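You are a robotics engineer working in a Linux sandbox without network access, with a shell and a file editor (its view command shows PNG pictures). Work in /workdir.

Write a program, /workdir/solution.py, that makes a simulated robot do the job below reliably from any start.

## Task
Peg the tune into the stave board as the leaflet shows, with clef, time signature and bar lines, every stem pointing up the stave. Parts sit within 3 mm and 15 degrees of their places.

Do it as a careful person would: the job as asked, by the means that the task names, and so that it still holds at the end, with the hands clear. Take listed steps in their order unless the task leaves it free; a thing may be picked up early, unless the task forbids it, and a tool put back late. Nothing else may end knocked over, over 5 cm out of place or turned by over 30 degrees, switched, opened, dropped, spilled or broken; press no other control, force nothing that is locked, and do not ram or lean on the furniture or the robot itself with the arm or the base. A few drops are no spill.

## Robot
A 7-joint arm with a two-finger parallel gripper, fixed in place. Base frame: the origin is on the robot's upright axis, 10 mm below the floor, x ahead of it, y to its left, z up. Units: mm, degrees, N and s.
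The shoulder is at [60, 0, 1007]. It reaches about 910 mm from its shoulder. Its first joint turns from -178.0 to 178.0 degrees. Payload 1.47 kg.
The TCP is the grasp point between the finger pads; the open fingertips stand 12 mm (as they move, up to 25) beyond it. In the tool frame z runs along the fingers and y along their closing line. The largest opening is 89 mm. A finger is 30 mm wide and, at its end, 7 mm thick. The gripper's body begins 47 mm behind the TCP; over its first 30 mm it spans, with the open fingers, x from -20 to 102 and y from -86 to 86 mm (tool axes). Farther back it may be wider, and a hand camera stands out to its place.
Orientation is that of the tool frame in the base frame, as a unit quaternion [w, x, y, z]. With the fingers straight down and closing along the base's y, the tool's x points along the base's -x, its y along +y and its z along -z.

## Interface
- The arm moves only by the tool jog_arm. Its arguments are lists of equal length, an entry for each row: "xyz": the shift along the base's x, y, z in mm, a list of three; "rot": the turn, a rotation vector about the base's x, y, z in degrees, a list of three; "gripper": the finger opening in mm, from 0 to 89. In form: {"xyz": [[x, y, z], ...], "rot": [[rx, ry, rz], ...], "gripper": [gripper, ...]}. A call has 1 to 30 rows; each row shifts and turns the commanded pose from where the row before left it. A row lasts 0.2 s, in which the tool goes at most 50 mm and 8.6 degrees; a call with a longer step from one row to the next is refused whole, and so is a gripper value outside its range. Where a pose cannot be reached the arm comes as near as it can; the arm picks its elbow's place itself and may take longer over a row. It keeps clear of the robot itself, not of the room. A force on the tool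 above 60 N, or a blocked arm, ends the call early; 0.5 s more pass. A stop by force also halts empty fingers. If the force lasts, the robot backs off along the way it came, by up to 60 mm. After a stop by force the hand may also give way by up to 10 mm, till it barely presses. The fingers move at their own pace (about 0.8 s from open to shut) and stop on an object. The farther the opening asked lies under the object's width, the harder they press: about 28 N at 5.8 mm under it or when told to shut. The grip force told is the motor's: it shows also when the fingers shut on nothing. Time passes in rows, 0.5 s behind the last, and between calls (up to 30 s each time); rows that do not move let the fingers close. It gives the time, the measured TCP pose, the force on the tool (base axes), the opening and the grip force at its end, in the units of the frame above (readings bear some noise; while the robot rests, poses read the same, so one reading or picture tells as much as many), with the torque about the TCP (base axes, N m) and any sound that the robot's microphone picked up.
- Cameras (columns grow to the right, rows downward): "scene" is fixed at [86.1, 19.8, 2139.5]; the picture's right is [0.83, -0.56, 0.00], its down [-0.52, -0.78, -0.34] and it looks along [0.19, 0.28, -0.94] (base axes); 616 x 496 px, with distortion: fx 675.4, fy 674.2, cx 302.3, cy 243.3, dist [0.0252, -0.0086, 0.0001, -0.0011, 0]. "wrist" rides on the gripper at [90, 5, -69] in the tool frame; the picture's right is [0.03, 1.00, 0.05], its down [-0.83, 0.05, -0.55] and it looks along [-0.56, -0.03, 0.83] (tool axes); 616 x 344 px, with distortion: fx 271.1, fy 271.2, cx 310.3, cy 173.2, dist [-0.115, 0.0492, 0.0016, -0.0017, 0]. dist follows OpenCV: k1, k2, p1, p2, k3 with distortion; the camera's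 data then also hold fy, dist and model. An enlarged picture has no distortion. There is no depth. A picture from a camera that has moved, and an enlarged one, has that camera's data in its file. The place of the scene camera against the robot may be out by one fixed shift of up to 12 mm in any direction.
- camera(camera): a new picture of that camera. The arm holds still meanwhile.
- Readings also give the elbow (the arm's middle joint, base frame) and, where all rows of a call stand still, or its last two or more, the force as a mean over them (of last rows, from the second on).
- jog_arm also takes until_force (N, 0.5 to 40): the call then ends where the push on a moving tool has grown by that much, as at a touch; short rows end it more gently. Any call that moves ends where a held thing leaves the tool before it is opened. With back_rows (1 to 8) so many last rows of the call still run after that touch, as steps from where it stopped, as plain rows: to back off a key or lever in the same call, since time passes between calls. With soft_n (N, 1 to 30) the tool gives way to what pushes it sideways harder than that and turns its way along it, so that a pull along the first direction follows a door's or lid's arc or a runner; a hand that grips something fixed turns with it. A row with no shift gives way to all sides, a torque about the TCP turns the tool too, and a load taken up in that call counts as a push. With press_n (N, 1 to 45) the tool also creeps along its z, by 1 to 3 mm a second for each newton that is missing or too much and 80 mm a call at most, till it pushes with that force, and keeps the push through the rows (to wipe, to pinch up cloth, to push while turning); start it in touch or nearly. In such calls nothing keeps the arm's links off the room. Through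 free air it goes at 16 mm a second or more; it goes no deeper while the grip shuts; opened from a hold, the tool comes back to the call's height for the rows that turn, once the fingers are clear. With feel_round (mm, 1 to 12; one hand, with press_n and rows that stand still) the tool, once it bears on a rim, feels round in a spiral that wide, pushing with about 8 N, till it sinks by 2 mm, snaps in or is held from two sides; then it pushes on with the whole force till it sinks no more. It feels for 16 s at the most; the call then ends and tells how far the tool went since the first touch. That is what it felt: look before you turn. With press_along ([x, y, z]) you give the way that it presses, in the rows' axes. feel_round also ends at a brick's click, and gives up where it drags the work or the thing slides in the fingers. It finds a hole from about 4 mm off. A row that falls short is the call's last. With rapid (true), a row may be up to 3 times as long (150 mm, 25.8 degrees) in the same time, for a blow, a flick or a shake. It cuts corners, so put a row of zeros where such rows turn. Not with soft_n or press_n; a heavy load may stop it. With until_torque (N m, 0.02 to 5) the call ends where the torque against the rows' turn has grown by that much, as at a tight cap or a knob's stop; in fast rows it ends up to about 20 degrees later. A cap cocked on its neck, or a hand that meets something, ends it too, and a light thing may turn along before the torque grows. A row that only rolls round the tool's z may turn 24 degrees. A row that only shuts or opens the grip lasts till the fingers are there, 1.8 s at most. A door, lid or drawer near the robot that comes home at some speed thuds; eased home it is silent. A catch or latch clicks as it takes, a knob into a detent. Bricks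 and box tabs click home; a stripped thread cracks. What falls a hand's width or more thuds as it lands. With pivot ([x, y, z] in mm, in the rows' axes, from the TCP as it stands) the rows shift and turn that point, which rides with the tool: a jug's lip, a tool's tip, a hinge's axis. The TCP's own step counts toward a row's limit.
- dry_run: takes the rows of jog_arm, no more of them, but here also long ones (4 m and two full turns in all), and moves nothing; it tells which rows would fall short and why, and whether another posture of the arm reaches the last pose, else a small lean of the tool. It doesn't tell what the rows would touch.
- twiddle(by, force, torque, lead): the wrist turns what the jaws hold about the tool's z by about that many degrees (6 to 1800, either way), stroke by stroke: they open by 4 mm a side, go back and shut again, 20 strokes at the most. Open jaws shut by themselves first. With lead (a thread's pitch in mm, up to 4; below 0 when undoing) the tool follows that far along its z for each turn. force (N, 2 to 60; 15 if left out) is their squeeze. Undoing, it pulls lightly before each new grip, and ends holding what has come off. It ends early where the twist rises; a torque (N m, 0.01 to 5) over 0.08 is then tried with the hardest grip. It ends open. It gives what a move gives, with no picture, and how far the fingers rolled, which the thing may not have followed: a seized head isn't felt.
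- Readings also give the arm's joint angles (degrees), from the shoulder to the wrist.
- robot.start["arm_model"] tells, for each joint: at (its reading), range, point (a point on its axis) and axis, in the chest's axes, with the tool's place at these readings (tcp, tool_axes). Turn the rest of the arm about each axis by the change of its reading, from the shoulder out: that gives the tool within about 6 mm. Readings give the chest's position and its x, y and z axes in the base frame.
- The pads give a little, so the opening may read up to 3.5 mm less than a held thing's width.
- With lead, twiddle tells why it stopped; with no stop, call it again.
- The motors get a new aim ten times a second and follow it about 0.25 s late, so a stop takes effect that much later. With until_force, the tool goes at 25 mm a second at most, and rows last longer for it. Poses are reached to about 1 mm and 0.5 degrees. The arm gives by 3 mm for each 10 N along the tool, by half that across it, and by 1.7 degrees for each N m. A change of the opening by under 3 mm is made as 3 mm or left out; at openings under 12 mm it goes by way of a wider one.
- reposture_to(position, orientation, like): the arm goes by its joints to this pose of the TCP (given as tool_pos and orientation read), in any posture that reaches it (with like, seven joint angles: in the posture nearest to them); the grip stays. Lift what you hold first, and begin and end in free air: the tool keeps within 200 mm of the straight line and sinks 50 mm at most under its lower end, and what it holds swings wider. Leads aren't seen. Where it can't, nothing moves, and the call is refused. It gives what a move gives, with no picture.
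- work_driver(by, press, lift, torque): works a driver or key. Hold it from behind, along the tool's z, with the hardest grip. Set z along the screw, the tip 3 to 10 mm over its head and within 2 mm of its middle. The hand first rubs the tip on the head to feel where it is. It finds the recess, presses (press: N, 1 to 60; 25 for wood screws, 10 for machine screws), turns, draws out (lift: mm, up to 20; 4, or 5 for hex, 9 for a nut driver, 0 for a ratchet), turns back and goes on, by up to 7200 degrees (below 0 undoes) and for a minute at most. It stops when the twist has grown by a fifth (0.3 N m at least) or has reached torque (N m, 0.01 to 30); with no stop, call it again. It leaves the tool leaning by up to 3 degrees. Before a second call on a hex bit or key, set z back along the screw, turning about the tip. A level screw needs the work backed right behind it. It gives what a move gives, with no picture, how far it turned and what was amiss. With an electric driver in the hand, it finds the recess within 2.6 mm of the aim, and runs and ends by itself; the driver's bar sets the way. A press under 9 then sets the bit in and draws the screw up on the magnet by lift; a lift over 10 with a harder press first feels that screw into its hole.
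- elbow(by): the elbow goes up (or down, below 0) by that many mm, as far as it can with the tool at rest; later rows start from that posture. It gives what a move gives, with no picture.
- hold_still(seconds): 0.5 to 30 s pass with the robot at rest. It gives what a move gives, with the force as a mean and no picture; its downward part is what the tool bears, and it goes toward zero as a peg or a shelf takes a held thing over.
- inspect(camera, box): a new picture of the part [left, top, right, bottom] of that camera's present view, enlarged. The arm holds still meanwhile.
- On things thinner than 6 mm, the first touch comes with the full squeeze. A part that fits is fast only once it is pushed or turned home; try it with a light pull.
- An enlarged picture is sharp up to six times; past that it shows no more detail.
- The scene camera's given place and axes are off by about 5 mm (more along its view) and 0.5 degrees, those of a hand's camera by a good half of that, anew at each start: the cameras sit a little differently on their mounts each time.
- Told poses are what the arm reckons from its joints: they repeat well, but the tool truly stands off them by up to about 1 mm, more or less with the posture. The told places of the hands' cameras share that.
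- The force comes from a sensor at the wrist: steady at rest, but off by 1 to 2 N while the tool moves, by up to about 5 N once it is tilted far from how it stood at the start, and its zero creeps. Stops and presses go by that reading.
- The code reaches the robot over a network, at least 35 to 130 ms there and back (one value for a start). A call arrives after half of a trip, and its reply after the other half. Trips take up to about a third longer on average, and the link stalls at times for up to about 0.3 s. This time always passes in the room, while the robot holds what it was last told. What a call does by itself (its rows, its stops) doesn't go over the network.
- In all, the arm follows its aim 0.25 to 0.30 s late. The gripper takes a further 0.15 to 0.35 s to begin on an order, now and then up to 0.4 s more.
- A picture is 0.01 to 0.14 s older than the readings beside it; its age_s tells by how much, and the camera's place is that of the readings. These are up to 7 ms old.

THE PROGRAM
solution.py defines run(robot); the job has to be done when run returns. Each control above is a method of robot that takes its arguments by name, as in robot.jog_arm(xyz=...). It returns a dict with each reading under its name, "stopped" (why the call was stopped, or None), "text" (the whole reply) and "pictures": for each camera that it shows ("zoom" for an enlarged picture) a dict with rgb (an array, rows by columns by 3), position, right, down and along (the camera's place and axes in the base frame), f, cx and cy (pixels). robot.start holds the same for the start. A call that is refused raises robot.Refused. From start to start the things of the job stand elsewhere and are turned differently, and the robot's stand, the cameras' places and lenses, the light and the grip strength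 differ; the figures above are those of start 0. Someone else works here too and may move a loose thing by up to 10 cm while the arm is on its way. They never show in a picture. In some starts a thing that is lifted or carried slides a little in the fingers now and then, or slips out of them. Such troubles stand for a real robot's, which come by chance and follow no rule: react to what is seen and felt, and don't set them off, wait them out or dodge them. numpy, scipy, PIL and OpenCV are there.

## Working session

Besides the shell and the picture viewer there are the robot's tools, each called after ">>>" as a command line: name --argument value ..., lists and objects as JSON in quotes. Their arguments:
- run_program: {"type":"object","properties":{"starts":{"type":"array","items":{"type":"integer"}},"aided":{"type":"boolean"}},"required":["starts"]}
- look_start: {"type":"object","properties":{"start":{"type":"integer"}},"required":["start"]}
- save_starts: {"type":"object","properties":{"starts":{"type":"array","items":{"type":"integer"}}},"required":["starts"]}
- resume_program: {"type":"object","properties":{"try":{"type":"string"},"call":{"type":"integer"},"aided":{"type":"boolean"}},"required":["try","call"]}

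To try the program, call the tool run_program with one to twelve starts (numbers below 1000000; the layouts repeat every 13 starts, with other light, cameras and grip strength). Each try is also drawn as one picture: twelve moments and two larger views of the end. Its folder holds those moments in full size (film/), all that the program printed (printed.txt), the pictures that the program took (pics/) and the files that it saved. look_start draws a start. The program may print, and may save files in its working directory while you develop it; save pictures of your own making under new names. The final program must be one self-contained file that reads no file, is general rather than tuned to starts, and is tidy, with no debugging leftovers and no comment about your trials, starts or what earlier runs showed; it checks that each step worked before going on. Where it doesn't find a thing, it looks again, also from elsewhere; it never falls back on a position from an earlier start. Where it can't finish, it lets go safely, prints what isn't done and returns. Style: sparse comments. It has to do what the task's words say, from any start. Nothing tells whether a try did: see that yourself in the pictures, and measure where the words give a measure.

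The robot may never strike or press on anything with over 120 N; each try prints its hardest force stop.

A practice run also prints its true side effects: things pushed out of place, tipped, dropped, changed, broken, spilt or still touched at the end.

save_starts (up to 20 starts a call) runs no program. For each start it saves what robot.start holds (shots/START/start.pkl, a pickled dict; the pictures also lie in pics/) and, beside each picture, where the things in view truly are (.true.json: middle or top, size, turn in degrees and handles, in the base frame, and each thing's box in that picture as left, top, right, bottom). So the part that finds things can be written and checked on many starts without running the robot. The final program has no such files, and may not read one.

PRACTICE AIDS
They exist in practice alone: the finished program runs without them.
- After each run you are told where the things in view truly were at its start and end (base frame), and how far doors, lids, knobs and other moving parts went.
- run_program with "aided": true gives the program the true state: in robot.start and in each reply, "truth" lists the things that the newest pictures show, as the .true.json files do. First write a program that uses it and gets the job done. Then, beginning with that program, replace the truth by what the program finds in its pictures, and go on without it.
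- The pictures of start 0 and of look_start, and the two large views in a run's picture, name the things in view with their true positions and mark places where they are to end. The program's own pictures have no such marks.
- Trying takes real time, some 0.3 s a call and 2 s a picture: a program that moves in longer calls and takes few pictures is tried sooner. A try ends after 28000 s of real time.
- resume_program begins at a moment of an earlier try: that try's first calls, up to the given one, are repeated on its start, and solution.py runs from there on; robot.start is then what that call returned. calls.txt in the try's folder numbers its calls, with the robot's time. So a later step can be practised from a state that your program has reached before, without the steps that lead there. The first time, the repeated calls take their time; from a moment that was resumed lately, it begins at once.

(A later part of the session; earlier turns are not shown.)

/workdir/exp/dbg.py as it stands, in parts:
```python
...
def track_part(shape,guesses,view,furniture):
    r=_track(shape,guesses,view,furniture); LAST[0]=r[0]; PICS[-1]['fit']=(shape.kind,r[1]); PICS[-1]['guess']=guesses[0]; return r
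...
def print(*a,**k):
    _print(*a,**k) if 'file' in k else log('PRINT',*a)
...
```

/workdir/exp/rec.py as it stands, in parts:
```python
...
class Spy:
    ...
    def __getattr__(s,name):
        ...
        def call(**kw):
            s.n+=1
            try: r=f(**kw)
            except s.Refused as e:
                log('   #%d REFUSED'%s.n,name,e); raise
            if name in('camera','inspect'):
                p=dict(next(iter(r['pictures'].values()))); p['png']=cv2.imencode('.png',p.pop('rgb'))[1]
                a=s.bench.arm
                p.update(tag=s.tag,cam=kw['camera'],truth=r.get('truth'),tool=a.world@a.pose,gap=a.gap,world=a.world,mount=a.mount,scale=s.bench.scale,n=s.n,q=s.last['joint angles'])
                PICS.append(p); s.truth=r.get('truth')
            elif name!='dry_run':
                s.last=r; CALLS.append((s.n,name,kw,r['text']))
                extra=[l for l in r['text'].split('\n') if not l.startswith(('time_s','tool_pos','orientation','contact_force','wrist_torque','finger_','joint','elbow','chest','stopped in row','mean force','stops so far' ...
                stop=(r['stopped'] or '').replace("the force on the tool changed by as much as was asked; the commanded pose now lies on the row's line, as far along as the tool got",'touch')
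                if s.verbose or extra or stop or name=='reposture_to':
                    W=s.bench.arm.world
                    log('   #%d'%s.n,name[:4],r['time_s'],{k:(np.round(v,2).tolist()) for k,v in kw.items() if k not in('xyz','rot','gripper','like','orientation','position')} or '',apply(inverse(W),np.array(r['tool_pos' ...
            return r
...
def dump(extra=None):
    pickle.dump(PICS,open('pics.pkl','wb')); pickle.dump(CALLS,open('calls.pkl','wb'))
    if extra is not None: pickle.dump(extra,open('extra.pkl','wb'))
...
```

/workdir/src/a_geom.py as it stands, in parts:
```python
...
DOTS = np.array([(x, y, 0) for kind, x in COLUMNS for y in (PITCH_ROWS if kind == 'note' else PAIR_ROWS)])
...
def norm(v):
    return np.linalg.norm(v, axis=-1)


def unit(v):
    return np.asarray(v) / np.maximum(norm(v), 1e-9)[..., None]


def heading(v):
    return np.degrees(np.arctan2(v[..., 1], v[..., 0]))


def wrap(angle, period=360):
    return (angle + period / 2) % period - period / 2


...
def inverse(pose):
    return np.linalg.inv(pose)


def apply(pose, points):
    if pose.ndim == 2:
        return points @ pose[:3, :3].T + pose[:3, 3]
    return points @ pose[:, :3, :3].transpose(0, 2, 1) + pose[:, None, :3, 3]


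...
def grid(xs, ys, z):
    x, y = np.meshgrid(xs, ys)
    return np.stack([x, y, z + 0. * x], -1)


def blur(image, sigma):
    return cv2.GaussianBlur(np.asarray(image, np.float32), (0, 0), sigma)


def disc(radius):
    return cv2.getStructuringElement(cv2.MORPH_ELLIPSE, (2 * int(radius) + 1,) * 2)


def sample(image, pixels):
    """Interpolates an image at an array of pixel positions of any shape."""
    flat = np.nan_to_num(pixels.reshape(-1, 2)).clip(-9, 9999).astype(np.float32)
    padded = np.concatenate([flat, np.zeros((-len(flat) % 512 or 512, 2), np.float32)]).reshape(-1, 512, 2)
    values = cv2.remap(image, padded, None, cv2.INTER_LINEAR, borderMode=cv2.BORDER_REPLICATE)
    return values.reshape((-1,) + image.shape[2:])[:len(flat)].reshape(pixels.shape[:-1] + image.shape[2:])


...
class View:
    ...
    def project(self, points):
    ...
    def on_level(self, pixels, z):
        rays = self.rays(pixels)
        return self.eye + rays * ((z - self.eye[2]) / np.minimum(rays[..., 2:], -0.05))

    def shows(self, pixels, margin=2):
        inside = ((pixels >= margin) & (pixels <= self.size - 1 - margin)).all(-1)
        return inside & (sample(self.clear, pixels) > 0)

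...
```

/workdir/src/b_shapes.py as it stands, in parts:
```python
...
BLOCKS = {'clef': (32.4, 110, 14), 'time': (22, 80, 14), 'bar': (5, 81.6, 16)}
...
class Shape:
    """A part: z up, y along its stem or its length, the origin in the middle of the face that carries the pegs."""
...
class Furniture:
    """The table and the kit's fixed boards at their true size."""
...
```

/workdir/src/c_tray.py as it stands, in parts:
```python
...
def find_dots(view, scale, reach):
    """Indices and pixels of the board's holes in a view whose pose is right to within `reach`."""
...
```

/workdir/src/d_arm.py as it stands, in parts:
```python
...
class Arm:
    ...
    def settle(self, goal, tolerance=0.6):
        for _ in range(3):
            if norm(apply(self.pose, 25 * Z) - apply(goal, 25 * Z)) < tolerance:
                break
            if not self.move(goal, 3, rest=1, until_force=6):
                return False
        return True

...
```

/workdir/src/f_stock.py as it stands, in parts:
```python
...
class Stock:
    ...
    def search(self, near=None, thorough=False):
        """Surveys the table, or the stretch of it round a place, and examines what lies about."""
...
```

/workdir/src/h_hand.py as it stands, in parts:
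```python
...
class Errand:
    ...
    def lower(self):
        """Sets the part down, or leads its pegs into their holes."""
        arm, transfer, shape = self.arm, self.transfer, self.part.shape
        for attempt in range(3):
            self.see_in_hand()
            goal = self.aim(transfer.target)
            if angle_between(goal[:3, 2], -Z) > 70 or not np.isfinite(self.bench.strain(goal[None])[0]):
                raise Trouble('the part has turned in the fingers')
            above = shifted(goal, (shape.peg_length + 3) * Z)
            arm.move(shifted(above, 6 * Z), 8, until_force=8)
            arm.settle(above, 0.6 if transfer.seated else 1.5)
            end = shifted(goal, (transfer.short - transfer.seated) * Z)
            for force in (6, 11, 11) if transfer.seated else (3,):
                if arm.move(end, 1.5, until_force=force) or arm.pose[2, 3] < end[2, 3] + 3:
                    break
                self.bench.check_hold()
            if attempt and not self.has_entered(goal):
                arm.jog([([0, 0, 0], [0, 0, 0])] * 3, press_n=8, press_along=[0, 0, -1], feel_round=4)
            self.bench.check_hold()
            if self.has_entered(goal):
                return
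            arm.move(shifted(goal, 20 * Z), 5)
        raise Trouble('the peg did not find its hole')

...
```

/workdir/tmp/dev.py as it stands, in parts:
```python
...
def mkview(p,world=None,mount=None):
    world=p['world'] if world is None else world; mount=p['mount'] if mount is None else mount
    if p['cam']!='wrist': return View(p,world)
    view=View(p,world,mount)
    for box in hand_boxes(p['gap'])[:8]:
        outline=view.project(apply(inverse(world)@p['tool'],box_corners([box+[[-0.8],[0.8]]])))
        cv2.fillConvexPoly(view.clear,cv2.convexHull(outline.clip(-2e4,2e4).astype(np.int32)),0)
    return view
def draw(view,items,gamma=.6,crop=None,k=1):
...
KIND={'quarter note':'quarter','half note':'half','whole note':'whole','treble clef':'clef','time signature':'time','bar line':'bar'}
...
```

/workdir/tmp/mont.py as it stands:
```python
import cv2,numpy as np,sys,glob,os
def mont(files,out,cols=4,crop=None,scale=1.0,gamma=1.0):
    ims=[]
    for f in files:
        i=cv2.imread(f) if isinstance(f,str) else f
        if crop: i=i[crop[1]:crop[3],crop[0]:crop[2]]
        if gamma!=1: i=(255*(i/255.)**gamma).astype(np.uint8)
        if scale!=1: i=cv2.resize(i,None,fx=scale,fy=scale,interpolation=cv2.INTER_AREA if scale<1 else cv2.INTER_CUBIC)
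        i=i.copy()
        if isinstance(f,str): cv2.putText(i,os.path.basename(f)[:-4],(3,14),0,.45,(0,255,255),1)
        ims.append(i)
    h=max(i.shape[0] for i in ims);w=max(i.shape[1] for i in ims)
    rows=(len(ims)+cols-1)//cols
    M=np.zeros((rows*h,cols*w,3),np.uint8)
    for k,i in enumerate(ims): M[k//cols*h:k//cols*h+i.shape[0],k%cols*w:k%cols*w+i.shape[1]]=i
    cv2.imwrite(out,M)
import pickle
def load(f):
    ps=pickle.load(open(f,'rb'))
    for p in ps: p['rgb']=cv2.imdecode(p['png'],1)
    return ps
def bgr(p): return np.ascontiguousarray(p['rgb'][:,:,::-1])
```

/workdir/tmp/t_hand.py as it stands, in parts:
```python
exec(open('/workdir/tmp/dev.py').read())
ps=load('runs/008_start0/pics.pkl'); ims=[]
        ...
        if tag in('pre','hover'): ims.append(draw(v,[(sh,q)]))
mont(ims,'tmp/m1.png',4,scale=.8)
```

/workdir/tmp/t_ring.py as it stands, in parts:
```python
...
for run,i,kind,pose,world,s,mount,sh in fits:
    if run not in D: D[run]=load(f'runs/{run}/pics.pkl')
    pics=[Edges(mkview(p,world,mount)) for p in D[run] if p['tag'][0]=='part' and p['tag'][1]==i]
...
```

```bash
cd /workdir && grep -E 'CHOOSE|TROUBLE|REVIEW|searched|Interr|fine|!!' runs/012_start0/log.txt | cut -c1-130 | sed -n '3,62p'; echo; grep -E 'CHOOSE|TROUBLE|REVIEW|searched|Interr|fine' runs/012_start3/log.txt | cut -c1-130 | sed -n '3,50p'
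```

```text
CHOOSE #203 t412 open16 wh(-308,-247,-11) t1 y121 u-82 mv0 SEAT m10.3 w18.3 phi-159 0>0 sh0.0 x211,-24 1s
CHOOSE #221 t451 open15 ba(351,-19,-0) t0 y-0 u12 mv0 SEAT m10.2 w4.8 phi0 0>0 sh0.0 x184,4 0s
CHOOSE #237 t474 open14 qu(-123,-123,-3) t17 y-59 u-150 mv0 SEAT m9.5 w14.1 phi110 7>-9 sh0.0 x157,-14 7s
CHOOSE #255 t508 open13 qu(-1,-218,-11) t91 y126 u-180 mv0 LAY m8.9 w14.2 phi100 9>10 sh0.0 x37,-186 7s
CHOOSE #274 t551 open13 qu(37,-195,1) t91 y-90 u180 mv1 SEAT m3.3 w14.2 phi-80 -28>65 sh0.0 x126,-14 2s
CHOOSE #293 t591 open12 qu(-188,-102,-2) t3 y-123 u66 mv0 SEAT m9.7 w14.1 phi110 3>4 sh0.0 x95,-4 5s
CHOOSE #311 t626 open11 qu(-189,-214,-11) t91 y141 u-180 mv0 LAY m6.5 w14.6 phi90 0>0 sh0.0 x37,-186 6s
CHOOSE #330 t667 open11 qu(38,-194,1) t92 y-90 u-180 mv1 SEAT m3.2 w14.2 phi-80 -28>65 sh0.0 x65,-24 2s
CHOOSE #351 t710 open10 ba(-313,-19,-0) t1 y0 u175 mv0 SEAT m9.7 w4.8 phi0 10>9 sh0.0 x38,4 0s
CHOOSE #367 t735 open9 ha(214,-116,-11) t89 y-97 u-180 mv0 LAY m9.3 w14.6 phi90 0>0 sh0.0 x326,-183 4s
CHOOSE #384 t765 open9 ha(334,-183,1) t91 y0 u180 mv1 SEAT m4.0 w14.2 phi-80 -32>59 sh2.7 x11,-14 1s
CHOOSE #410 t810 open8 ha(-99,-251,-20) t179 y173 u28 mv0 LAY m6.1 w14.1 phi-70 -6>63 sh0.0 x-12,-139 2s
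  see  #428 0.21 [0. 0. 0.] [0 0 0] gap 21.2  !!T:ha [ 3.4 -0.2 -3.9] dt-22
  TROUBLE run #428 the part is not where it was put
CHOOSE #435 t856 open8 ha(-15,-139,1) t91 y178 u-180 mv1 LAY m9.9 w14.1 phi110 20>20 sh1.0 x37,-186 3s
CHOOSE #451 t888 open8 ha(38,-195,2) t91 y-91 u-180 mv2 SEAT m4.2 w14.2 phi-80 -27>65 sh0.0 x-19,-4 1s
CHOOSE #472 t928 open7 qu(-279,-200,-0) t1 y5 u60 mv0 SEAT m10.0 w14.1 phi-69 1>0 sh0.0 x-73,-14 5s
CHOOSE #488 t958 open6 qu(423,-95,-19) t90 y20 u180 mv0 LAY m9.3 w14.2 phi-80 -10>9 sh0.0 x-303,-186 2s
CHOOSE #508 t996 open6 qu(-304,-195,1) t90 y-90 u180 mv1 SEAT m6.0 w14.6 phi-90 -34>55 sh0.0 x-298,-182 1s
CHOOSE #524 t1023 open6 qu(-298,-182,-1) t1 y-140 u139 mv2 SEAT m10.0 w14.1 phi-69 0>0 sh0.0 x-104,-24 1s
CHOOSE #543 t1055 open5 qu(-427,-186,-19) t90 y139 u-180 mv0 LAY m9.3 w14.2 phi-80 -9>9 sh0.0 x-303,-186 4s
CHOOSE #561 t1090 open5 qu(-304,-195,1) t90 y-90 u180 mv1 SEAT m6.0 w14.6 phi-90 -34>55 sh0.0 x-298,-182 1s
CHOOSE #580 t1121 open5 qu(-299,-183,-0) t0 y-141 u70 mv2 SEAT m10.0 w14.1 phi-69 0>0 sh0.0 x-135,-24 1s
CHOOSE #597 t1151 open4 qu(403,-173,-21) t90 y75 u132 mv0 LAY m3.7 w2.9 phi133 13>0 sh0.0 x326,-180 2s
  see  #613 0.65 [-0.8  0.5 -0.5] [-2  0 -3] gap 12.8  !!T:qu [ 0.   8.3 -8.9] dt-0
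CHOOSE #613 t1181 open4 qu(333,-180,-1) t90 y-3 u147 mv1 LAY m6.6 w17.3 phi-130 -6>4 sh0.0 x326,-180 2s
  see  #617 0.15 [0. 0. 0.] [0 0 0] gap 24.0  !!T:qu [ 0.   8.3 -8.9] dt-0
  TROUBLE take #617 the part has moved
CHOOSE #625 t1200 open4 qu(334,-175,1) t89 y-2 u-180 mv2 SEAT m6.3 w14.6 phi-90 -34>55 sh0.0 x298,-182 1s
CHOOSE #644 t1233 open4 qu(298,-182,-0) t0 y-20 u107 mv3 SEAT m10.0 w14.1 phi-69 0>0 sh0.0 x-166,-24 1s
CHOOSE #663 t1264 open3 cl(298,-19,-1) t0 y-0 u160 mv0 SEAT m9.8 w31.2 phi0 10>9 sh0.0 x-231,4 0s
searched (array([-231.86,    3.5 ,    5.94]),) {} missing {'clef': 1} t 1423.4
CHOOSE #753 t1423 open3 ba(-278,-19,-0) t0 y1 u89 mv0 SEAT m9.7 w4.8 phi0 10>9 sh0.0 x-46,4 0s
CHOOSE #771 t1459 open2 ti(-405,-17,-12) t0 y14 u81 mv0 SEAT m8.6 w21.2 phi0 20>19 sh0.0 x-200,4 0s
  seeH #783 0.72 [ 3.8  0.2 -0.1] [ 0 -4  0] gap 21.2  !!T:ti [-0.4 -3.6 -2.1] dt-3
  seeH #792 0.80 [0.7 0.1 0. ] [ 0 -1 -1] gap 21.2  !!T:ti [-0.2 -3.8 -2.5] dt2
  seeH #802 0.71 [4.1 0.1 0.8] [0 2 0] gap 21.2  !!T:ti [-0.6 -7.7 -2.8] dt1
  TROUBLE lower #811 the peg did not find its hole
CHOOSE #822 t1568 open2 ti(-404,-16,-11) t1 y14 u92 mv1 SEAT m8.8 w21.2 phi0 21>19 sh0.0 x-200,4 0s
  seeH #840 0.69 [ 3.  -0.  -0.7] [ 0 -4  0] gap 21.2  !!T:ti [-0.2 -2.5 -1.1] dt-2
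  seeH #849 0.71 [-0.7  0.   0.4] [0 0 0] gap 21.2  !!T:ti [ 0.1 -2.  -1.5] dt2
  TROUBLE lower #856 the peg did not find its hole
CHOOSE #867 t1664 open2 ti(-404,-16,-12) t0 y14 u105 mv2 SEAT m8.6 w21.2 phi0 20>19 sh0.0 x-200,4 0s
  seeH #886 0.81 [ 3.5 -0.1 -4.8] [  0 -12   0] gap 21.2  !!T:ti [-0.2 -0.7 -5.8] dt-11
  TROUBLE lower #903 the peg did not find its hole
CHOOSE #914 t1774 open2 ti(-403,-16,-12) t0 y13 u96 mv3 SEAT m8.7 w21.2 phi0 20>19 sh0.0 x-200,4 0s
  TROUBLE lower #949 the peg did not find its hole
CHOOSE #960 t1882 open2 ti(-402,-15,-12) t0 y13 u86 mv4 SEAT m8.6 w21.2 phi0 20>19 sh0.0 x-200,4 0s
  TROUBLE lower #996 the peg did not find its hole
CHOOSE #1007 t1995 open2 ti(-402,-15,-12) t0 y13 u113 mv5 SEAT m8.7 w21.2 phi0 20>19 sh0.0 x-200,4 0s
  TROUBLE lower #1043 the peg did not find its hole
CHOOSE #1054 t2106 open2 ti(-402,-15,-12) t0 y13 u122 mv6 SEAT m8.7 w21.2 phi0 20>19 sh0.0 x-200,4 0s
  TROUBLE lower #1088 the peg did not find its hole
CHOOSE #1099 t2214 open2 ti(-401,-16,-12) t0 y13 u112 mv7 SEAT m8.7 w21.2 phi0 20>19 sh0.0 x-200,4 0s
  TROUBLE lower #1132 the peg did not find its hole
CHOOSE #1143 t2323 open2 ti(-399,-15,-12) t0 y13 u122 mv8 SEAT m8.7 w21.2 phi0 20>19 sh0.0 x-200,4 0s
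  seeH #1154 0.80 [ 0.7 -0.1 -3.5] [  0 -10   1] gap 21.2  !!T:ti [ 0.2  0.9 -4.7] dt-9
  seeH #1169 0.74 [ 2.7 -0.5  0.2] [ 0 -5  0] gap 21.2  !!T:ti [-0.3 -2.8 -1. ] dt-4
  TROUBLE lower #1178 the peg did not find its hole
CHOOSE #1189 t2431 open2 ti(-399,-14,-12) t0 y13 u122 mv9 SEAT m8.7 w21.2 phi0 20>19 sh0.0 x-200,4 0s

CHOOSE #186 t376 open16 wh(-344,-94,-2) t1 y58 u24 mv0 SEAT m10.3 w13.7 phi-69 0>0 sh0.0 x205,-23 1s
CHOOSE #203 t411 open15 ba(347,-11,1) t1 y47 u20 mv0 SEAT m10.3 w4.7 phi0 0>0 sh0.0 x179,4 0s
CHOOSE #229 t456 open14 qu(394,3,-18) t91 y163 u-179 mv0 LAY m9.7 w13.8 phi-80 -9>9 sh0.0 x-317,-140 1s
CHOOSE #245 t487 open14 qu(-326,-141,0) t89 y180 u180 mv1 SEAT m5.7 w14.2 phi-90 -34>54 sh0.0 x153,-14 0s
CHOOSE #265 t521 open13 qu(202,-90,-10) t91 y76 u-179 mv0 LAY m9.7 w13.8 phi-80 -9>9 sh0.0 x-317,-140 1s
CHOOSE #283 t554 open13 qu(-326,-141,0) t89 y179 u180 mv1 SEAT m5.8 w14.2 phi-90 -34>54 sh0.0 x123,-14 0s
CHOOSE #299 t585 open12 qu(149,-252,-19) t91 y-120 u-179 mv0 LAY m9.5 w13.8 phi100 -10>-11 sh0.0 x-317,-140 1s
CHOOSE #317 t618 open12 qu(-325,-140,1) t91 y-179 u-180 mv1 SEAT m5.8 w14.2 phi-90 -36>54 sh0.0 x93,-4 0s
CHOOSE #334 t652 open11 qu(56,-217,-11) t91 y146 u-179 mv0 LAY m9.7 w13.8 phi-80 -8>9 sh0.0 x-317,-140 1s
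CHOOSE #352 t686 open11 qu(-325,-140,1) t90 y179 u180 mv1 SEAT m5.8 w14.2 phi-90 -34>54 sh0.0 x63,-23 0s
searched (array([ 65.33, -24.75,   8.15]),) {} missing {'quarter': 1} t 849.0
CHOOSE #428 t849 open11 qu(-39,-255,-19) t91 y-74 u180 mv0 LAY m9.4 w13.8 phi100 -10>-11 sh0.0 x-317,-140 1s
CHOOSE #445 t888 open11 qu(-326,-140,1) t91 y-180 u-180 mv1 SEAT m5.8 w14.2 phi-90 -36>54 sh0.0 x63,-23 0s
  TROUBLE lower #480 the peg did not find its hole
CHOOSE #497 t1011 open11 qu(-167,-235,-18) t99 y-116 u-177 mv0 LAY m6.3 w14.2 phi90 14>4 sh0.0 x-295,-181 3s
CHOOSE #513 t1049 open11 qu(-295,-189,0) t92 y-91 u180 mv1 SEAT m5.0 w14.2 phi-90 -31>59 sh0.0 x63,-23 2s
  TROUBLE run #550 the part is not where it was put
searched (array([ 63.28, -23.44,   7.45]),) {} missing {'quarter': 1} t 1387.6
CHOOSE #660 t1388 open11 qu(-349,-221,-2) t18 y112 u-105 mv0 SEAT m9.5 w17.8 phi19 -13>4 sh0.0 x63,-23 3s
  TROUBLE take #665 the part has moved
CHOOSE #682 t1440 open11 qu(-425,-63,-18) t90 y140 u180 mv0 LAY m9.6 w13.8 phi-80 -11>-11 sh0.0 x-295,-181 7s
CHOOSE #699 t1485 open11 qu(-296,-189,1) t89 y-91 u-178 mv1 SEAT m6.0 w13.8 phi-80 -29>59 sh0.0 x-290,-178 4s
CHOOSE #717 t1519 open11 qu(-292,-178,-0) t0 y-138 u124 mv2 SEAT m8.7 w17.8 phi-159 -5>-4 sh0.0 x63,-23 1s
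  TROUBLE lower #756 the peg did not find its hole
CHOOSE #769 t1636 open11 qu(-291,-179,-0) t1 y-134 u-65 mv3 SEAT m8.7 w17.8 phi-159 -4>-4 sh0.0 x63,-23 1s
  TROUBLE lower #808 the peg did not find its hole
CHOOSE #820 t1754 open11 qu(-291,-179,-0) t1 y-133 u-50 mv4 SEAT m8.7 w17.8 phi-159 -4>-4 sh0.0 x63,-23 1s
  TROUBLE lower #856 the peg did not find its hole
CHOOSE #869 t1870 open11 qu(-291,-177,-0) t1 y-132 u-47 mv5 SEAT m8.7 w17.8 phi-159 -4>-4 sh0.0 x63,-23 6s
  TROUBLE lower #908 the peg did not find its hole
CHOOSE #920 t1993 open11 qu(-291,-177,-0) t1 y-134 u-9 mv6 SEAT m8.7 w17.8 phi-159 -4>-4 sh0.0 x63,-23 6s
  TROUBLE lower #954 the peg did not find its hole
CHOOSE #967 t2101 open11 qu(-292,-179,-0) t1 y-132 u-37 mv7 SEAT m8.7 w17.8 phi-159 -4>-4 sh0.0 x63,-23 6s
  TROUBLE lower #1001 the peg did not find its hole
CHOOSE #1013 t2221 open11 qu(-292,-179,-0) t1 y-133 u-45 mv8 SEAT m8.7 w17.8 phi-159 -4>-4 sh0.0 x63,-23 6s
  TROUBLE lower #1048 the peg did not find its hole
CHOOSE #1061 t2342 open11 qu(-292,-178,-0) t1 y-134 u-63 mv9 SEAT m8.7 w17.8 phi-159 -4>-4 sh0.0 x63,-23 6s
  TROUBLE lower #1096 the peg did not find its hole
CHOOSE #1115 t2475 open11 qu(-351,-200,-10) t91 y113 u180 mv1 LAY m7.5 w13.8 phi-80 -10>9 sh0.0 x-184,-181 6s
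CHOOSE #1131 t2517 open11 qu(-185,-190,1) t90 y-90 u180 mv2 SEAT m4.4 w13.8 phi-80 -31>59 sh0.0 x-174,-178 7s
CHOOSE #1150 t2559 open11 qu(-174,-178,-0) t1 y19 u116 mv3 SEAT m9.6 w17.8 phi19 1>0 sh0.0 x63,-23 1s
  TROUBLE lower #1185 the peg did not find its hole
CHOOSE #1197 t2664 open11 qu(-174,-178,-0) t0 y19 u-129 mv4 SEAT m9.6 w17.8 phi19 0>0 sh0.0 x63,-23 1s
  TROUBLE lower #1229 the peg did not find its hole
CHOOSE #1241 t2768 open11 qu(-174,-178,-0) t0 y20 u110 mv5 SEAT m9.6 w17.8 phi19 0>0 sh0.0 x63,-23 4s
  TROUBLE run #1279 the part is not where it was put
searched (array([ 63.28, -23.44,   7.45]),) {} missing {} t 2919.7
CHOOSE #1315 t2920 open11 qu(65,-51,7) t0 y144 u-144 mv0 SEAT m7.4 w16.2 phi-120 0>0 sh0.0 x63,-23 3s
```

```bash
cd /workdir && cat > tmp/calls.py <<'EOF'
exec(open('/workdir/tmp/dev.py').read())
import re
run,a,b=sys.argv[1],int(sys.argv[2]),int(sys.argv[3])
C=pickle.load(open(f'runs/{run}/calls.pkl','rb')); E=pickle.load(open(f'runs/{run}/extra.pkl','rb'))
W=[s for s in E['states'] if s[0]<=max(a,E['states'][0][0])][-1][1]
def val(t,k):
    m=re.search(r'^'+k+r'[^:\n]*: (.*)$',t,re.M); return eval(m.group(1)) if m else None
for n,name,kw,t in C:
    if a<=n<=b:
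        ex=[l[:110] for l in t.split('\n') if not l.startswith(('time_s','tool_pos','orientation','contact_force','wrist_torque','finger_','joint','elbow','chest','mean force','stops so far'))]
        ex=[e.replace('the force on the tool changed by as much as was asked','touch').split('; the comm')[0] for e in ex]
        d=np.sum(kw.get('xyz',[[0,0,0]]),0)@W[:3,:3]
        print(n,name[:3],d.round(1),kw.get('until_force',''),'fr' if 'feel_round' in kw else '','->',apply(inverse(W),np.array(val(t,'tool_pos'))).round(1),'F',(np.array(val(t,'contact_force'))@W[:3,:3]).round(1),val(t,'finger_gap'),*ex)
EOF
python3 tmp/calls.py 012_start3 356 372; grep -E '#(35[2-9]|3[67][0-9]|38[0-9]) ' runs/012_start3/log.txt | grep -v '^   #' | cut -c1-150; python3 tmp/calls.py 012_start0 772 800;  grep -E '#(77[0-9]|7[89][0-9]) ' runs/012_start0/log.txt | grep -v '^   #' | cut -c1-150
```

```text
356 jog [ 14.9  -0.1 -21.7] 4  -> [-348.6 -139.2   15.8] F [ 0.   0.1 -0.5] 20.8
357 jog [ 1.8 -0.3 -2.7] 6  -> [-347.2 -139.9   12.4] F [ 0.3  0.1 -0.3] 20.8
358 jog [0.3 0.1 0.3] 6  -> [-347.1 -139.8   13.4] F [ 0.3  0.2 -0.5] 20.8
359 jog [ 0.3  0.1 -0.2] 6  -> [-345.6 -139.3   13.2] F [ 0.2 -0.  -0.6] 20.8
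360 jog [0. 0. 0.]   -> [-345.6 -139.3   13.3] F [ 0.2  0.1 -0.5] 14.4
361 jog [ 0.5  0.2 16.1] 25  -> [-345.4 -139.4   28.7] F [ 0.3 -0.1 -0.4] 14.4
362 jog [396.9 115.6  60. ]   -> [ 52.5 -23.9  88.6] F [ 0.4 -0.1 -0.5] 14.4
363 elb [0. 0. 0.]   -> [ 51.8 -23.7  89.3] F [ 0.4  0.1 -0.5] 14.4
364 jog [  0.1  -0.1 -37.9] 8  -> [ 52.4 -24.   51. ] F [ 0.1 -0.4 -0.5] 14.4
366 jog [-1.   0.7 -5.2] 8  -> [ 51.5 -23.8  45.3] F [ 0.3 -0.1 -0.3] 14.4
367 jog [-0.3  0.3 -5.6] 6  -> [ 51.6 -23.4  39.9] F [ 0.4  0.1 -0.5] 14.4
368 jog [-0.4  0.1  0.1] 6  -> [ 50.7 -22.8  39.8] F [ 0.3 -0.1 -0.5] 14.4
369 jog [  0.1  -0.2 -13.2] 6  -> [ 50.9 -23.3  36.3] F [ 0.3 -0.4 -0.3] 14.4 stopped in row 6: touch
370 jog [-0.1  0.1 -9.6] 11  -> [ 50.6 -23.1  36.4] F [ 0.1 -0.3  0. ] 14.4 stopped in row 5: touch
371 jog [ 0.2 -0.1 -9.7] 11  -> [ 51.1 -23.5  36.2] F [ 0.1 -0.6  0.3] 14.4 stopped in row 5: touch
372 jog [-0.3  0.3 11.5]   -> [ 50.3 -22.4  48. ] F [ 0.4 -0.  -0.7] 14.4
  see  #352 0.85 [-0.   0.7 -0. ] [ 0  0 -1] gap 20.8  ok
CHOOSE #352 t686 open11 qu(-325,-140,1) t90 y179 u180 mv1 SEAT m5.8 w14.2 phi-90 -34>54 sh0.0 x63,-23 0s
  see  #355 0.87 [-0.1 -0.4  0.4] [1 0 0] gap 20.8  ok
  seeH #365 0.87 [-0.2  0.3 -0.1] [ 0  2 -1] gap 14.4  ok
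  seeH #373 0.89 [ 0.  -0.4  0.2] [0 0 0] gap 14.4  ok
  see  #382 0.63 [ 2.  -1.3  0.7] [1 3 6] gap 21.2  ok
 exam #389 [ 65 -25   8] --1.00 --1.00 -> None 7s
772 jog [-349.2  -31.5   22.4]   -> [-400.1  -35.9   81.1] F [ 0.7 -0.7 -0.2] 28.0
773 jog [  0.1   0.3 -41. ] 8  -> [-399.6  -34.9   39.9] F [ 0.7 -0.7  0.1] 28.0
775 jog [ -2.4   8.7 -24.6] 4  -> [-402.5  -26.2   15.2] F [ 0.5 -0.5  0.1] 28.0
776 jog [-0.1  0.9 -2.8] 6  -> [-401.9  -25.4   12.1] F [ 0.5 -0.7 -0.1] 28.0
777 jog [-0.3  0.   0.2] 6  -> [-402.9  -25.9   13.1] F [ 0.4 -0.7 -0.2] 28.0
778 jog [ 0.3  0.2 -0.3] 6  -> [-402.1  -25.4   11.9] F [ 0.5 -0.7  0. ] 28.0
779 jog [0. 0. 0.]   -> [-402.   -25.3   12. ] F [ 0.6 -0.7 -0.1] 21.2
780 jog [ 0.2  0.  15.7] 25  -> [-402.1  -25.4   28.4] F [ 0.7 -0.6 -0.4] 21.2
781 jog [200.8  21.6  63.6]   -> [-200.5   -3.3   91.9] F [ 0.9 -0.4  0. ] 21.2
782 jog [ -0.4  -0.2 -37.7] 8  -> [-201.1   -3.9   53.9] F [ 0.6 -0.5  0.2] 21.2
784 jog [-0.  -4.9 -7.4] 8  -> [-202.2   -9.2   47.3] F [ 0.5 -0.5 -0.1] 21.2
785 jog [ 0.5  0.3 -6.3] 6  -> [-201.4   -8.8   42.2] F [ 1.2 -1.5  2.8] 21.2
786 jog [ 0.1  0.  -0.8] 6  -> [-201.3   -8.6   42.2] F [ 1.6 -2.4  4.4] 21.2
787 jog [ 0.1 -0.  -0.8] 6  -> [-201.4   -8.5   42.1] F [ 2.1 -3.4  5.7] 21.2
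788 jog [  0.1  -0.1 -14.4] 6  -> [-201.3   -8.6   42.2] F [ 1.  -1.   1.1] 21.2 stopped in row 5: touch
789 jog [  0.1  -0.1 -15.2] 11  -> [-200.9   -8.6   41.7] F [ 2.4 -0.8  0.4] 21.2 stopped in row 8: touch
790 jog [ -0.3  -0.1 -14.7] 11  -> [-200.8   -8.6   40.9] F [ 1.1 -1.2  0.8] 21.2 stopped in row 8: touch
791 jog [-0.4 -0.1  7.1]   -> [-201.6   -8.9   48.2] F [ 0.5 -0.6 -0.1] 21.2
793 jog [ 0.  -0.8 -1.9] 8  -> [-201.2  -10.2   46.1] F [ 0.5 -0.5  0. ] 21.2
794 jog [-0.1  0.3 -5.9] 6  -> [-200.9   -8.9   41.3] F [1.4 0.3 2. ] 21.2
795 jog [-0.2 -0.3 -0.5] 6  -> [-201.    -9.    41.3] F [1.8 0.5 2.6] 21.2
796 jog [-0.2 -0.3 -0.5] 6  -> [-201.    -9.5   41.5] F [1.9 0.9 3.5] 21.2
797 jog [ -0.2  -0.  -14.3] 6  -> [-201.1   -9.8   41.2] F [1.1 0.1 1.4] 21.2 stopped in row 3: touch
798 jog [ -0.3   0.2 -14.6] 11  -> [-201.1  -10.    41.2] F [ 1.6 -0.7  1.6] 21.2 stopped in row 7: touch
799 jog [ -0.3   0.4 -14.6] 11  -> [-201.1   -9.8   41.1] F [ 1.2 -0.9  1.1] 21.2 stopped in row 7: touch
800 jog [0. 0. 0.]  fr -> [-204.8  -16.3   41.3] F [ 1.5 -1.9  8.8] 21.2 the tool went since the first touch: [-7.2, -2.6, 0.0]
  see  #771 0.84 [-0.6  0.4 -0. ] [0 1 0] gap 12.8  ok
CHOOSE #771 t1459 open2 ti(-405,-17,-12) t0 y14 u81 mv0 SEAT m8.6 w21.2 phi0 20>19 sh0.0 x-200,4 0s
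  see  #774 0.86 [-0.1 -0.1  1. ] [0 1 0] gap 28.0  ok
  seeH #783 0.72 [ 3.8  0.2 -0.1] [ 0 -4  0] gap 21.2  !!T:ti [-0.4 -3.6 -2.1] dt-3
  seeH #792 0.80 [0.7 0.1 0. ] [ 0 -1 -1] gap 21.2  !!T:ti [-0.2 -3.8 -2.5] dt2
```

```bash
cd /workdir && cat > tmp/trim.py <<'EOF'
import pickle,sys
for run,n in (('012_start0',1300),('012_start1',2100),('012_start3',1400)):
    ps=pickle.load(open(f'runs/{run}/pics.pkl','rb')); pickle.dump([p for p in ps if p['n']<=n],open(f'runs/{run}/pics.pkl','wb')); del ps
EOF
python3 tmp/trim.py; rm -rf runs/012_start*/pics runs/010_* runs/011_*; cat > tmp/drift.py <<'EOF'
exec(open('/workdir/tmp/dev.py').read())
run=sys.argv[1]
for p in pickle.load(open(f'runs/{run}/pics.pkl','rb')):
    if p['n']>int(sys.argv[2]): break
    for t in p['truth'] or []:
        if t['name']=='stave board':
            k=(tuple(t['centre']),t['yaw'])
            if k!=globals().get('last'): print(p['n'],k,end='; '); last=k
print()
EOF
python3 tmp/drift.py 012_start3 800; python3 tmp/drift.py 012_start0 1000; python3 tmp/drift.py 012_start1 1000
cat > tmp/show.py <<'EOF'
exec(open('/workdir/tmp/dev.py').read())
ims=[]; cache={}
for a in sys.argv[1:]:
    run,ns=a.split(':')
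    ps=cache.setdefault(run,None) or pickle.load(open(f'runs/{run}/pics.pkl','rb'))
    for n in map(int,ns.split(',')):
        i=max(k for k,p in enumerate(ps) if p['n']<=n); p=ps[i]; p['rgb']=cv2.imdecode(p['png'],1)
        fit=next((q['fit'] for q in ps[i:i+3] if 'fit' in q),None)
        v=mkview(p); im=draw(v,[(Shape(fit[0],p['scale']),fit[1])] if fit else [])
        cv2.putText(im,str(p['n']),(5,20),0,.7,(0,255,255),2); ims.append(im)
    del ps
mont(ims,'tmp/m1.png',3,scale=.8 if len(ims)>3 else 1)
EOF
python3 tmp/show.py 012_start0:775,783,792 012_start1:598,600,602,690,697,830
```

```text
(no output)
```

View /workdir/tmp/m1.png

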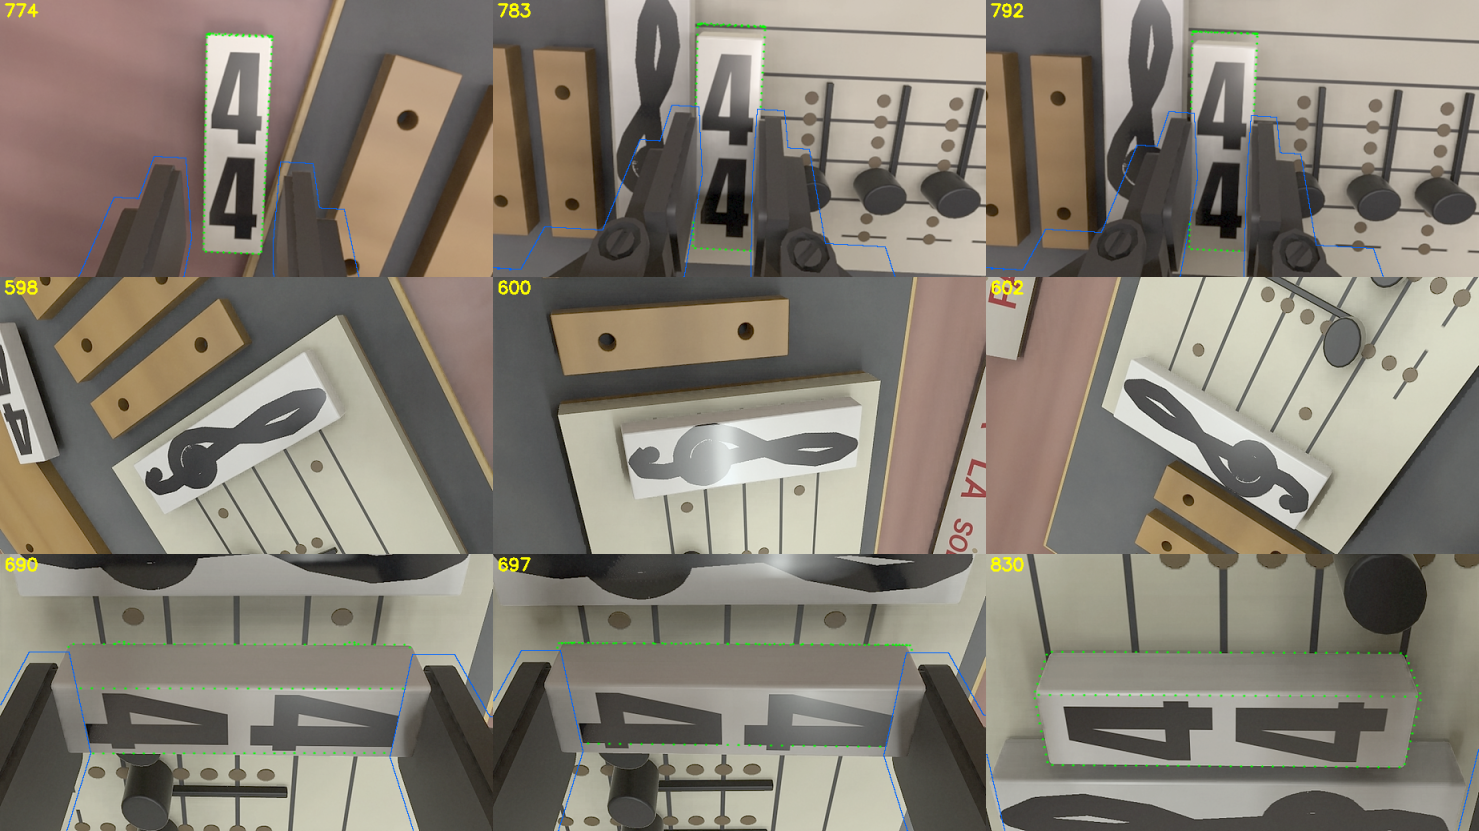

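```bash
cd /workdir && cat > tmp/drift.py <<'EOF'
exec(open('/workdir/tmp/dev.py').read())
run=sys.argv[1]
for p in pickle.load(open(f'runs/{run}/pics.pkl','rb')):
    if p['n']>int(sys.argv[3]): break
    if p['cam']!='wrist' or p['n']<int(sys.argv[2]): continue
    p['rgb']=cv2.imdecode(p['png'],1); v=mkview(p); s=p['scale']; del p['rgb']
    dots,px=find_dots(v,s,5)
    if len(dots)>5: print(p['n'],'x%d'%DOTS[dots][:,0].mean(),len(dots),np.median(v.on_level(px,0)-DOTS[dots]*s,0)[:2].round(1),end='; ')
print()
EOF
python3 tmp/drift.py 012_start3 170 390;  python3 tmp/drift.py 012_start1 170 840; python3 tmp/drift.py 012_start0 200 800; python3 tmp/calls.py 012_start3 374 381; python3 tmp/calls.py 012_start3 210 228;
```

```text
213 x144 24 [ 0.3 -0.1]; 220 x139 22 [ 0.1 -0.2]; 229 x144 18 [-0.1 -0.1]; 384 x60 21 [ 3.2 -1. ]; 386 x61 36 [ 3.  -0.3]; 389 x13 46 [3.  0.6]; 
210 x136 22 [-0.1 -0.6]; 217 x144 18 [ 0.1 -0.5]; 342 x41 12 [ 0.  -0.2]; 362 x36 24 [ 0.1 -0.5]; 369 x32 21 [-0.   0.2]; 441 x-78 29 [-0.2 -0. ]; 447 x-80 20 [-0.2 -0.1]; 458 x-100 12 [-0.1  0.3]; 589 x-156 12 [0.2 0.1]; 596 x-165 9 [0.  0.2]; 606 x-148 17 [0.1 0.3]; 608 x-51 41 [0.1 0.3]; 630 x-173 9 [0.3 0.2]; 652 x-173 8 [0.1 0.1]; 654 x-148 17 [0.1 0.2]; 670 x-166 10 [0.1 0.1]; 672 x-153 15 [0.3 0.2]; 678 x-137 20 [ 0.3 -0.3]; 697 x-141 9 [0.3 0.1]; 832 x-140 12 [-4.   0.8]; 834 x-124 20 [-3.9  0.7]; 840 x-129 18 [-3.9  0.9]; 
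231 x146 21 [ 0.  -0.2]; 237 x154 17 [-0.1  0.1]; 361 x37 24 [ 0.  -0.1]; 367 x33 20 [-0.1 -0.2]; 432 x-12 9 [-0.1  0.4]; 482 x-92 10 [-0.1  0.3]; 537 x-135 13 [-0.2 -0.1]; 543 x-112 8 [-0.2  0. ]; 591 x-160 13 [-0.4  0.1]; 656 x-182 10 [-0.2  0. ]; 674 x-152 11 [-0.5  0.1]; 680 x-149 11 [-0.4  0. ]; 682 x-166 10 [-0. -0.]; 684 x-148 17 [0.2 0.2]; 688 x-170 10 [-0.1  0.2]; 690 x-148 17 [-0.3  0.3]; 692 x-170 10 [-0.1  0.1]; 696 x-148 17 [-0.4  0.2]; 698 x-48 45 [-0.2  0.6]; 720 x-182 7 [0.3 0.2]; 736 x-161 11 [0.  0.2]; 738 x-148 17 [0.1 0.3]; 742 x-161 11 [-0.3  0. ]; 744 x-148 17 [0.2 0.1]; 763 x-56 20 [-0.   0.2]; 771 x-68 12 [-0.3  0.1]; 783 x-130 10 [-0.2 -0. ]; 792 x-131 11 [-1.2  0.5]; 
374 jog [ 0.  -0.8 -1.7] 8  -> [ 50.4 -23.7  45.7] F [ 0.2 -0.  -0.4] 14.4
375 jog [ 0.1  0.  -5.8] 6  -> [ 50.5 -23.8  40.2] F [ 0.3 -0.2 -0.5] 14.4
376 jog [  0.    0.1 -13.4] 6  -> [ 50.9 -23.4  36. ] F [ 0.3 -0.1 -0.1] 14.4 stopped in row 6: touch
377 jog [-0.3 -0.2 -9.2] 11  -> [ 50.9 -23.4  36. ] F [ 0.6 -0.4  0.3] 14.4 stopped in row 5: touch
378 jog [-0.3 -0.2 -9.2] 11  -> [ 51.  -23.5  35.6] F [ 0.3 -0.1 -0.5] 14.4 stopped in row 5: touch
379 jog [0. 0. 0.]  fr -> [ 55.1 -24.8  27.6] F [-2.4  4.1  7. ] 14.4 the tool went since the first touch: [-1.2, -4.0, 0.1]
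380 jog [0. 0. 0.]   -> [ 54.8 -24.8  27.6] F [ 0.1 -0.1 -0.4] 21.2
381 jog [-24.4   0.8  17.4]   -> [ 34.  -28.7  40.1] F [ 0.2 -0.2 -0.5] 21.2
210 jog [ 0.   0.1 16. ] 25  -> [348.3 -12.   37.3] F [-0.2  0.3  0. ] 4.8
211 jog [-167.9   15.2   51.8]   -> [181.    3.4  88.4] F [0.  0.3 0. ] 4.8
212 jog [ -0.3   0.  -37.2] 8  -> [180.5   3.4  51.1] F [-0.1  0.2 -0.1] 4.8
214 jog [-0.1  0.2 -5.5] 8  -> [180.4   3.8  46.1] F [-0.2  0.2  0. ] 4.8
215 jog [-0.  -0.1 -6.2] 6  -> [180.7   3.7  39.9] F [-0.2  0.3 -0.1] 4.8
216 jog [ -0.2  -0.1 -13.4] 6  -> [180.6   3.9  37.6] F [-0.3 -0.3  0.6] 4.8 stopped in row 5: touch
217 jog [ -0.2  -0.3 -11.2] 11  -> [180.8   4.1  37.5] F [-0.2 -0.2  0.6] 4.8 stopped in row 5: touch
218 jog [ -0.4  -0.5 -11.1] 11  -> [180.8   4.4  37.4] F [-0.5 -0.1  0.6] 4.8 stopped in row 6: touch
219 jog [-0.5 -0.8 10. ]   -> [180.7   3.2  47.4] F [ 0.   0.7 -0.2] 4.8
221 jog [-0.6  0.3 -1.7] 8  -> [180.    3.2  45.9] F [-0.3  0.3 -0.2] 4.8
222 jog [-0.   0.2 -6.1] 6  -> [180.1   3.3  39.4] F [-0.2  0.3  0. ] 4.8
223 jog [ -0.1   0.2 -13.2] 6  -> [180.8   3.7  37.1] F [-0.1  0.6  0.3] 4.8 stopped in row 5: touch
224 jog [ -0.9  -0.  -10.8] 11  -> [180.7   4.1  36.7] F [-0.1  0.7  0.4] 4.8 stopped in row 7: touch
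225 jog [ -0.8  -0.4 -10.4] 11  -> [180.5   3.7  36.8] F [-0.2  0.4  0.9] 4.8 stopped in row 6: touch
226 jog [0. 0. 0.]  fr -> [180.1   3.5  27.9] F [0.1 0.1 0.6] 4.8 the tool went since the first touch: [-0.5, 0.3, -9.0] stopped in row 3: it sank and bears again, or is held from two sides
227 jog [0. 0. 0.]   -> [180.1   3.6  27.8] F [ 0.   0.4 -0.1] 12.8
228 jog [ 0.5 -0.4 30. ]   -> [180.2   3.9  58.2] F [-0.2  0.5 -0.1] 12.8
```

```bash
cd /workdir && cat > tmp/hist.py <<'EOF'
exec(open('/workdir/tmp/dev.py').read())
run=sys.argv[1]; xy=np.array(eval(sys.argv[2])); last=None
for p in pickle.load(open(f'runs/{run}/pics.pkl','rb')):
    if p['n']<60 or p['n']>1500: continue
    for t in p['truth'] or []:
        c=apply(inverse(p['world']),np.array(t['centre']))
        if t['name'] in KIND and norm(c[:2]-xy)<14:
            k=(t['name'][:2],c.round().astype(int).tolist(),round(wrap(t['yaw']-heading(p['world'][:3,0]))),t['tilt'])
            if k!=last: print(p['n'],*k,end='; '); last=k
print()
EOF
python3 tmp/hist.py 012_start1 '(-19,14)';  python3 tmp/hist.py 012_start0 '(-19,14)'; python3 tmp/calls.py 012_start1 425 447
```

```text
424 ha [-21, 14, 26] 1 1; 431 ha [-20, 14, 3] 1 0; 447 ha [-25, 13, 3] 17 0; 534 ha [-24, 13, 3] 17 0; 697 ha [-25, 13, 3] 17 0; 705 ha [-27, 13, 3] 17 0; 721 ha [-29, 14, 3] 17 0; 
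464 ha [-20, 16, 26] 1 1; 472 ha [-20, 15, 3] 0 0; 488 ha [-20, 14, 3] 0 0; 656 ha [-20, 15, 3] 0 0; 771 ha [-25, 14, 3] 13 0; 849 ha [-33, 12, 3] 13 0; 
425 jog [ 0.1  0.5 -5.7] 8  -> [-28.   -7.7  45.2] F [-0.7 -0.5  1. ] 14.1
426 jog [ 0.  0. -6.] 6  -> [-28.1  -7.7  39.1] F [-0.7 -0.3  0.5] 14.1
427 jog [  0.1   0.  -13.4] 6  -> [-27.5  -6.8  36.1] F [-0.4 -0.2  0.9] 14.1 stopped in row 6: touch
428 jog [ -0.4  -0.9 -10.4] 11  -> [-27.5  -7.7  27.5] F [ 2.1 -0.3  4.6] 14.1
429 jog [0. 0. 0.]   -> [-27.6  -7.6  27.5] F [-0.6 -0.1  0.6] 21.3
430 jog [ 0.1 -0.3 30.9]   -> [-28.4  -8.9  56.5] F [-0.4 -0.4  0.7] 21.3
432 jog [-280.6   -9.    20.4]   -> [-308.8  -18.3   76.1] F [-0.7 -0.2  0.7] 13.3
433 jog [  0.1   0.4 -26.4] 8  -> [-308.5  -17.2   50.6] F [-0.6 -0.   0.9] 13.3
435 jog [  0.2   0.3 -27.1] 4  -> [-308.6  -17.2   22.9] F [-0.6 -0.7  0.8] 13.3
436 jog [ 0.2  0.1 -2.8] 6  -> [-308.1  -17.1   19.9] F [-0.8 -0.3  0.9] 13.3
437 jog [0. 0. 0.]   -> [-308.1  -17.1   20. ] F [-1.  -0.3  0.8] 4.9
438 jog [ 0.1 -0.  15.8] 25  -> [-308.   -16.6   36. ] F [-0.5 -0.3  0.7] 4.9
439 jog [261.8  23.   52.8]   -> [-46.    5.7  88.8] F [-0.3 -0.2  0.9] 4.9
440 jog [ -0.1   0.2 -37.5] 8  -> [-46.6   5.6  51.5] F [-0.9 -0.6  0.7] 4.9
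442 jog [ 0.3  0.4 -5.8] 8  -> [-46.    6.3  45.7] F [-1.  -0.6  0.9] 4.9
443 jog [-0.1 -0.  -6.1] 6  -> [-45.9   6.   39.7] F [-0.9 -0.3  0.9] 4.9
444 jog [ -0.1   0.1 -13.5] 6  -> [-46.1   6.8  27.7] F [-0.3 -1.3  4.5] 4.9
445 jog [0. 0. 0.]   -> [-46.1   5.7  25.6] F [-1.2 -0.   1.1] 12.9
446 jog [ 0.2  0.4 30.8]   -> [-46.3   6.4  56.8] F [-0.9 -0.4  1.1] 12.9
```

```bash
cd /workdir && cat > tmp/t_glyph.py <<'EOF'
exec(open('/workdir/tmp/dev.py').read())
acc={'clef':[],'time':[]}; st=.2
for run in ('012_start0','012_start1','012_start3'):
    ps=pickle.load(open(f'runs/{run}/pics.pkl','rb'))
    for i,p in enumerate(ps):
        if 'fit' in p and p['fit'][0] in acc and p['n']<1000:
            kind,pose=p['fit']; sh=Shape(kind,p['scale']); F=Furniture(sh.scale)
            for q in ([p] if 'guess' in p else ps[i-2:i+1]):
                q['rgb']=cv2.imdecode(q['png'],1); v=mkview(q); del q['rgb']
                share,ps2=track_part(sh,[pose],v,F)
                if share<.85 or unit(apply(inverse(ps2),v.eye)-sh.size*Z)[2]<.7: continue
                w,l=np.array(BLOCKS[kind][:2])/2
                px=v.project(apply(ps2,grid(np.arange(-90,91)*st*sh.scale,np.arange(-285,286)*st*sh.scale,sh.size[2])))
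                ok=v.shows(px)
                if ok.mean()<.99: continue
                g=sample(v.rgb.mean(2),px); m=(np.abs(np.arange(-90,91)*st)<w-.7)[None]&(np.abs(np.arange(-285,286)*st)<l-.7)[:,None]
                hi=cv2.dilate(np.where(m,blur(g,2),0).astype(np.float32),disc(45)); lo=cv2.erode(np.where(m,blur(g,2),255).astype(np.float32),disc(70))
                acc[kind].append(np.where(m,np.clip((hi-g)/np.maximum(hi-lo,60),0,1),0))
out=[]
for k,a in acc.items():
    m=np.median(a,0); print(k,len(a))
    b=cv2.morphologyEx((m>.5).astype(np.uint8),cv2.MORPH_CLOSE,disc(2))
    cs,h=cv2.findContours(b,cv2.RETR_CCOMP,cv2.CHAIN_APPROX_NONE)
    im=cv2.cvtColor((255-m*255).astype(np.uint8),cv2.COLOR_GRAY2BGR)
    for c in cs:
        if cv2.contourArea(c)<100: continue
        a=cv2.approxPolyDP(c,2.0,True); cv2.polylines(im,[a],True,(0,0,255),1)
        print([(round(x,1),round(y,1)) for x,y in ((a[:,0]-(90,285))*st).tolist()])
    out.append(cv2.resize(im[::-1],None,fx=1.5,fy=1.5))
mont(out,'tmp/m1.png',2)
EOF
python3 tmp/t_glyph.py
```

```text
clef 11
[(-3.4, -54.0), (-5.4, -53.0), (-8.8, -49.2), (-9.0, -48.4), (-8.0, -47.6), (-9.0, -44.4), (-8.2, -42.2), (-5.6, -40.6), (-3.6, -41.0), (-1.4, -43.2), (-0.6, -43.2), (0.2, -40.4), (0.0, -35.6), (-1.0, -34.8), (-5.0, -34.4), (-9.4, -32.2), (-13.4, -28.0), (-15.4, -24.6), (-15.4, -13.4), (-12.0, -4.2), (-4.4, 8.4), (-5.8, 28.2), (-4.2, 42.6), (0.2, 52.6), (2.0, 54.0), (3.8, 54.2), (6.4, 52.4), (10.2, 45.8), (11.8, 35.0), (11.8, 32.2), (8.6, 18.0), (3.4, 7.6), (4.6, -8.6), (8.8, -11.0), (11.0, -13.2), (13.4, -18.2), (13.8, -21.8), (11.6, -28.4), (7.2, -32.6), (7.6, -40.4), (4.8, -50.6), (-0.6, -53.6)]
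[(2.2, 24.6), (2.8, 25.0), (4.4, 32.2), (4.0, 38.2), (3.4, 38.6), (2.6, 37.2), (1.6, 25.0)]
[(-6.2, -12.0), (-2.8, -9.6), (-3.0, -5.6), (-3.6, -5.2), (-6.0, -8.8), (-6.8, -11.2)]
time 21
[(0.8, 2.8), (0.4, 7.8), (-8.6, 8.0), (-8.6, 13.0), (-2.8, 34.0), (6.8, 34.2), (6.8, 13.4), (8.6, 12.6), (8.6, 8.2), (6.8, 7.4), (6.6, 2.8)]
[(-2.6, 12.8), (0.0, 12.8), (0.8, 13.6), (0.6, 25.2), (0.0, 25.6), (-0.6, 25.2), (-3.2, 14.2)]
[(0.8, -33.8), (0.4, -29.0), (-8.6, -28.6), (-8.6, -23.4), (-2.8, -2.6), (6.6, -2.4), (6.8, -23.2), (8.6, -24.0), (8.6, -28.6), (6.8, -29.2), (6.6, -33.8)]
[(-2.6, -23.8), (0.0, -23.8), (0.8, -23.2), (0.8, -10.4), (0.2, -10.0), (-0.4, -10.4), (-3.2, -23.4)]
```

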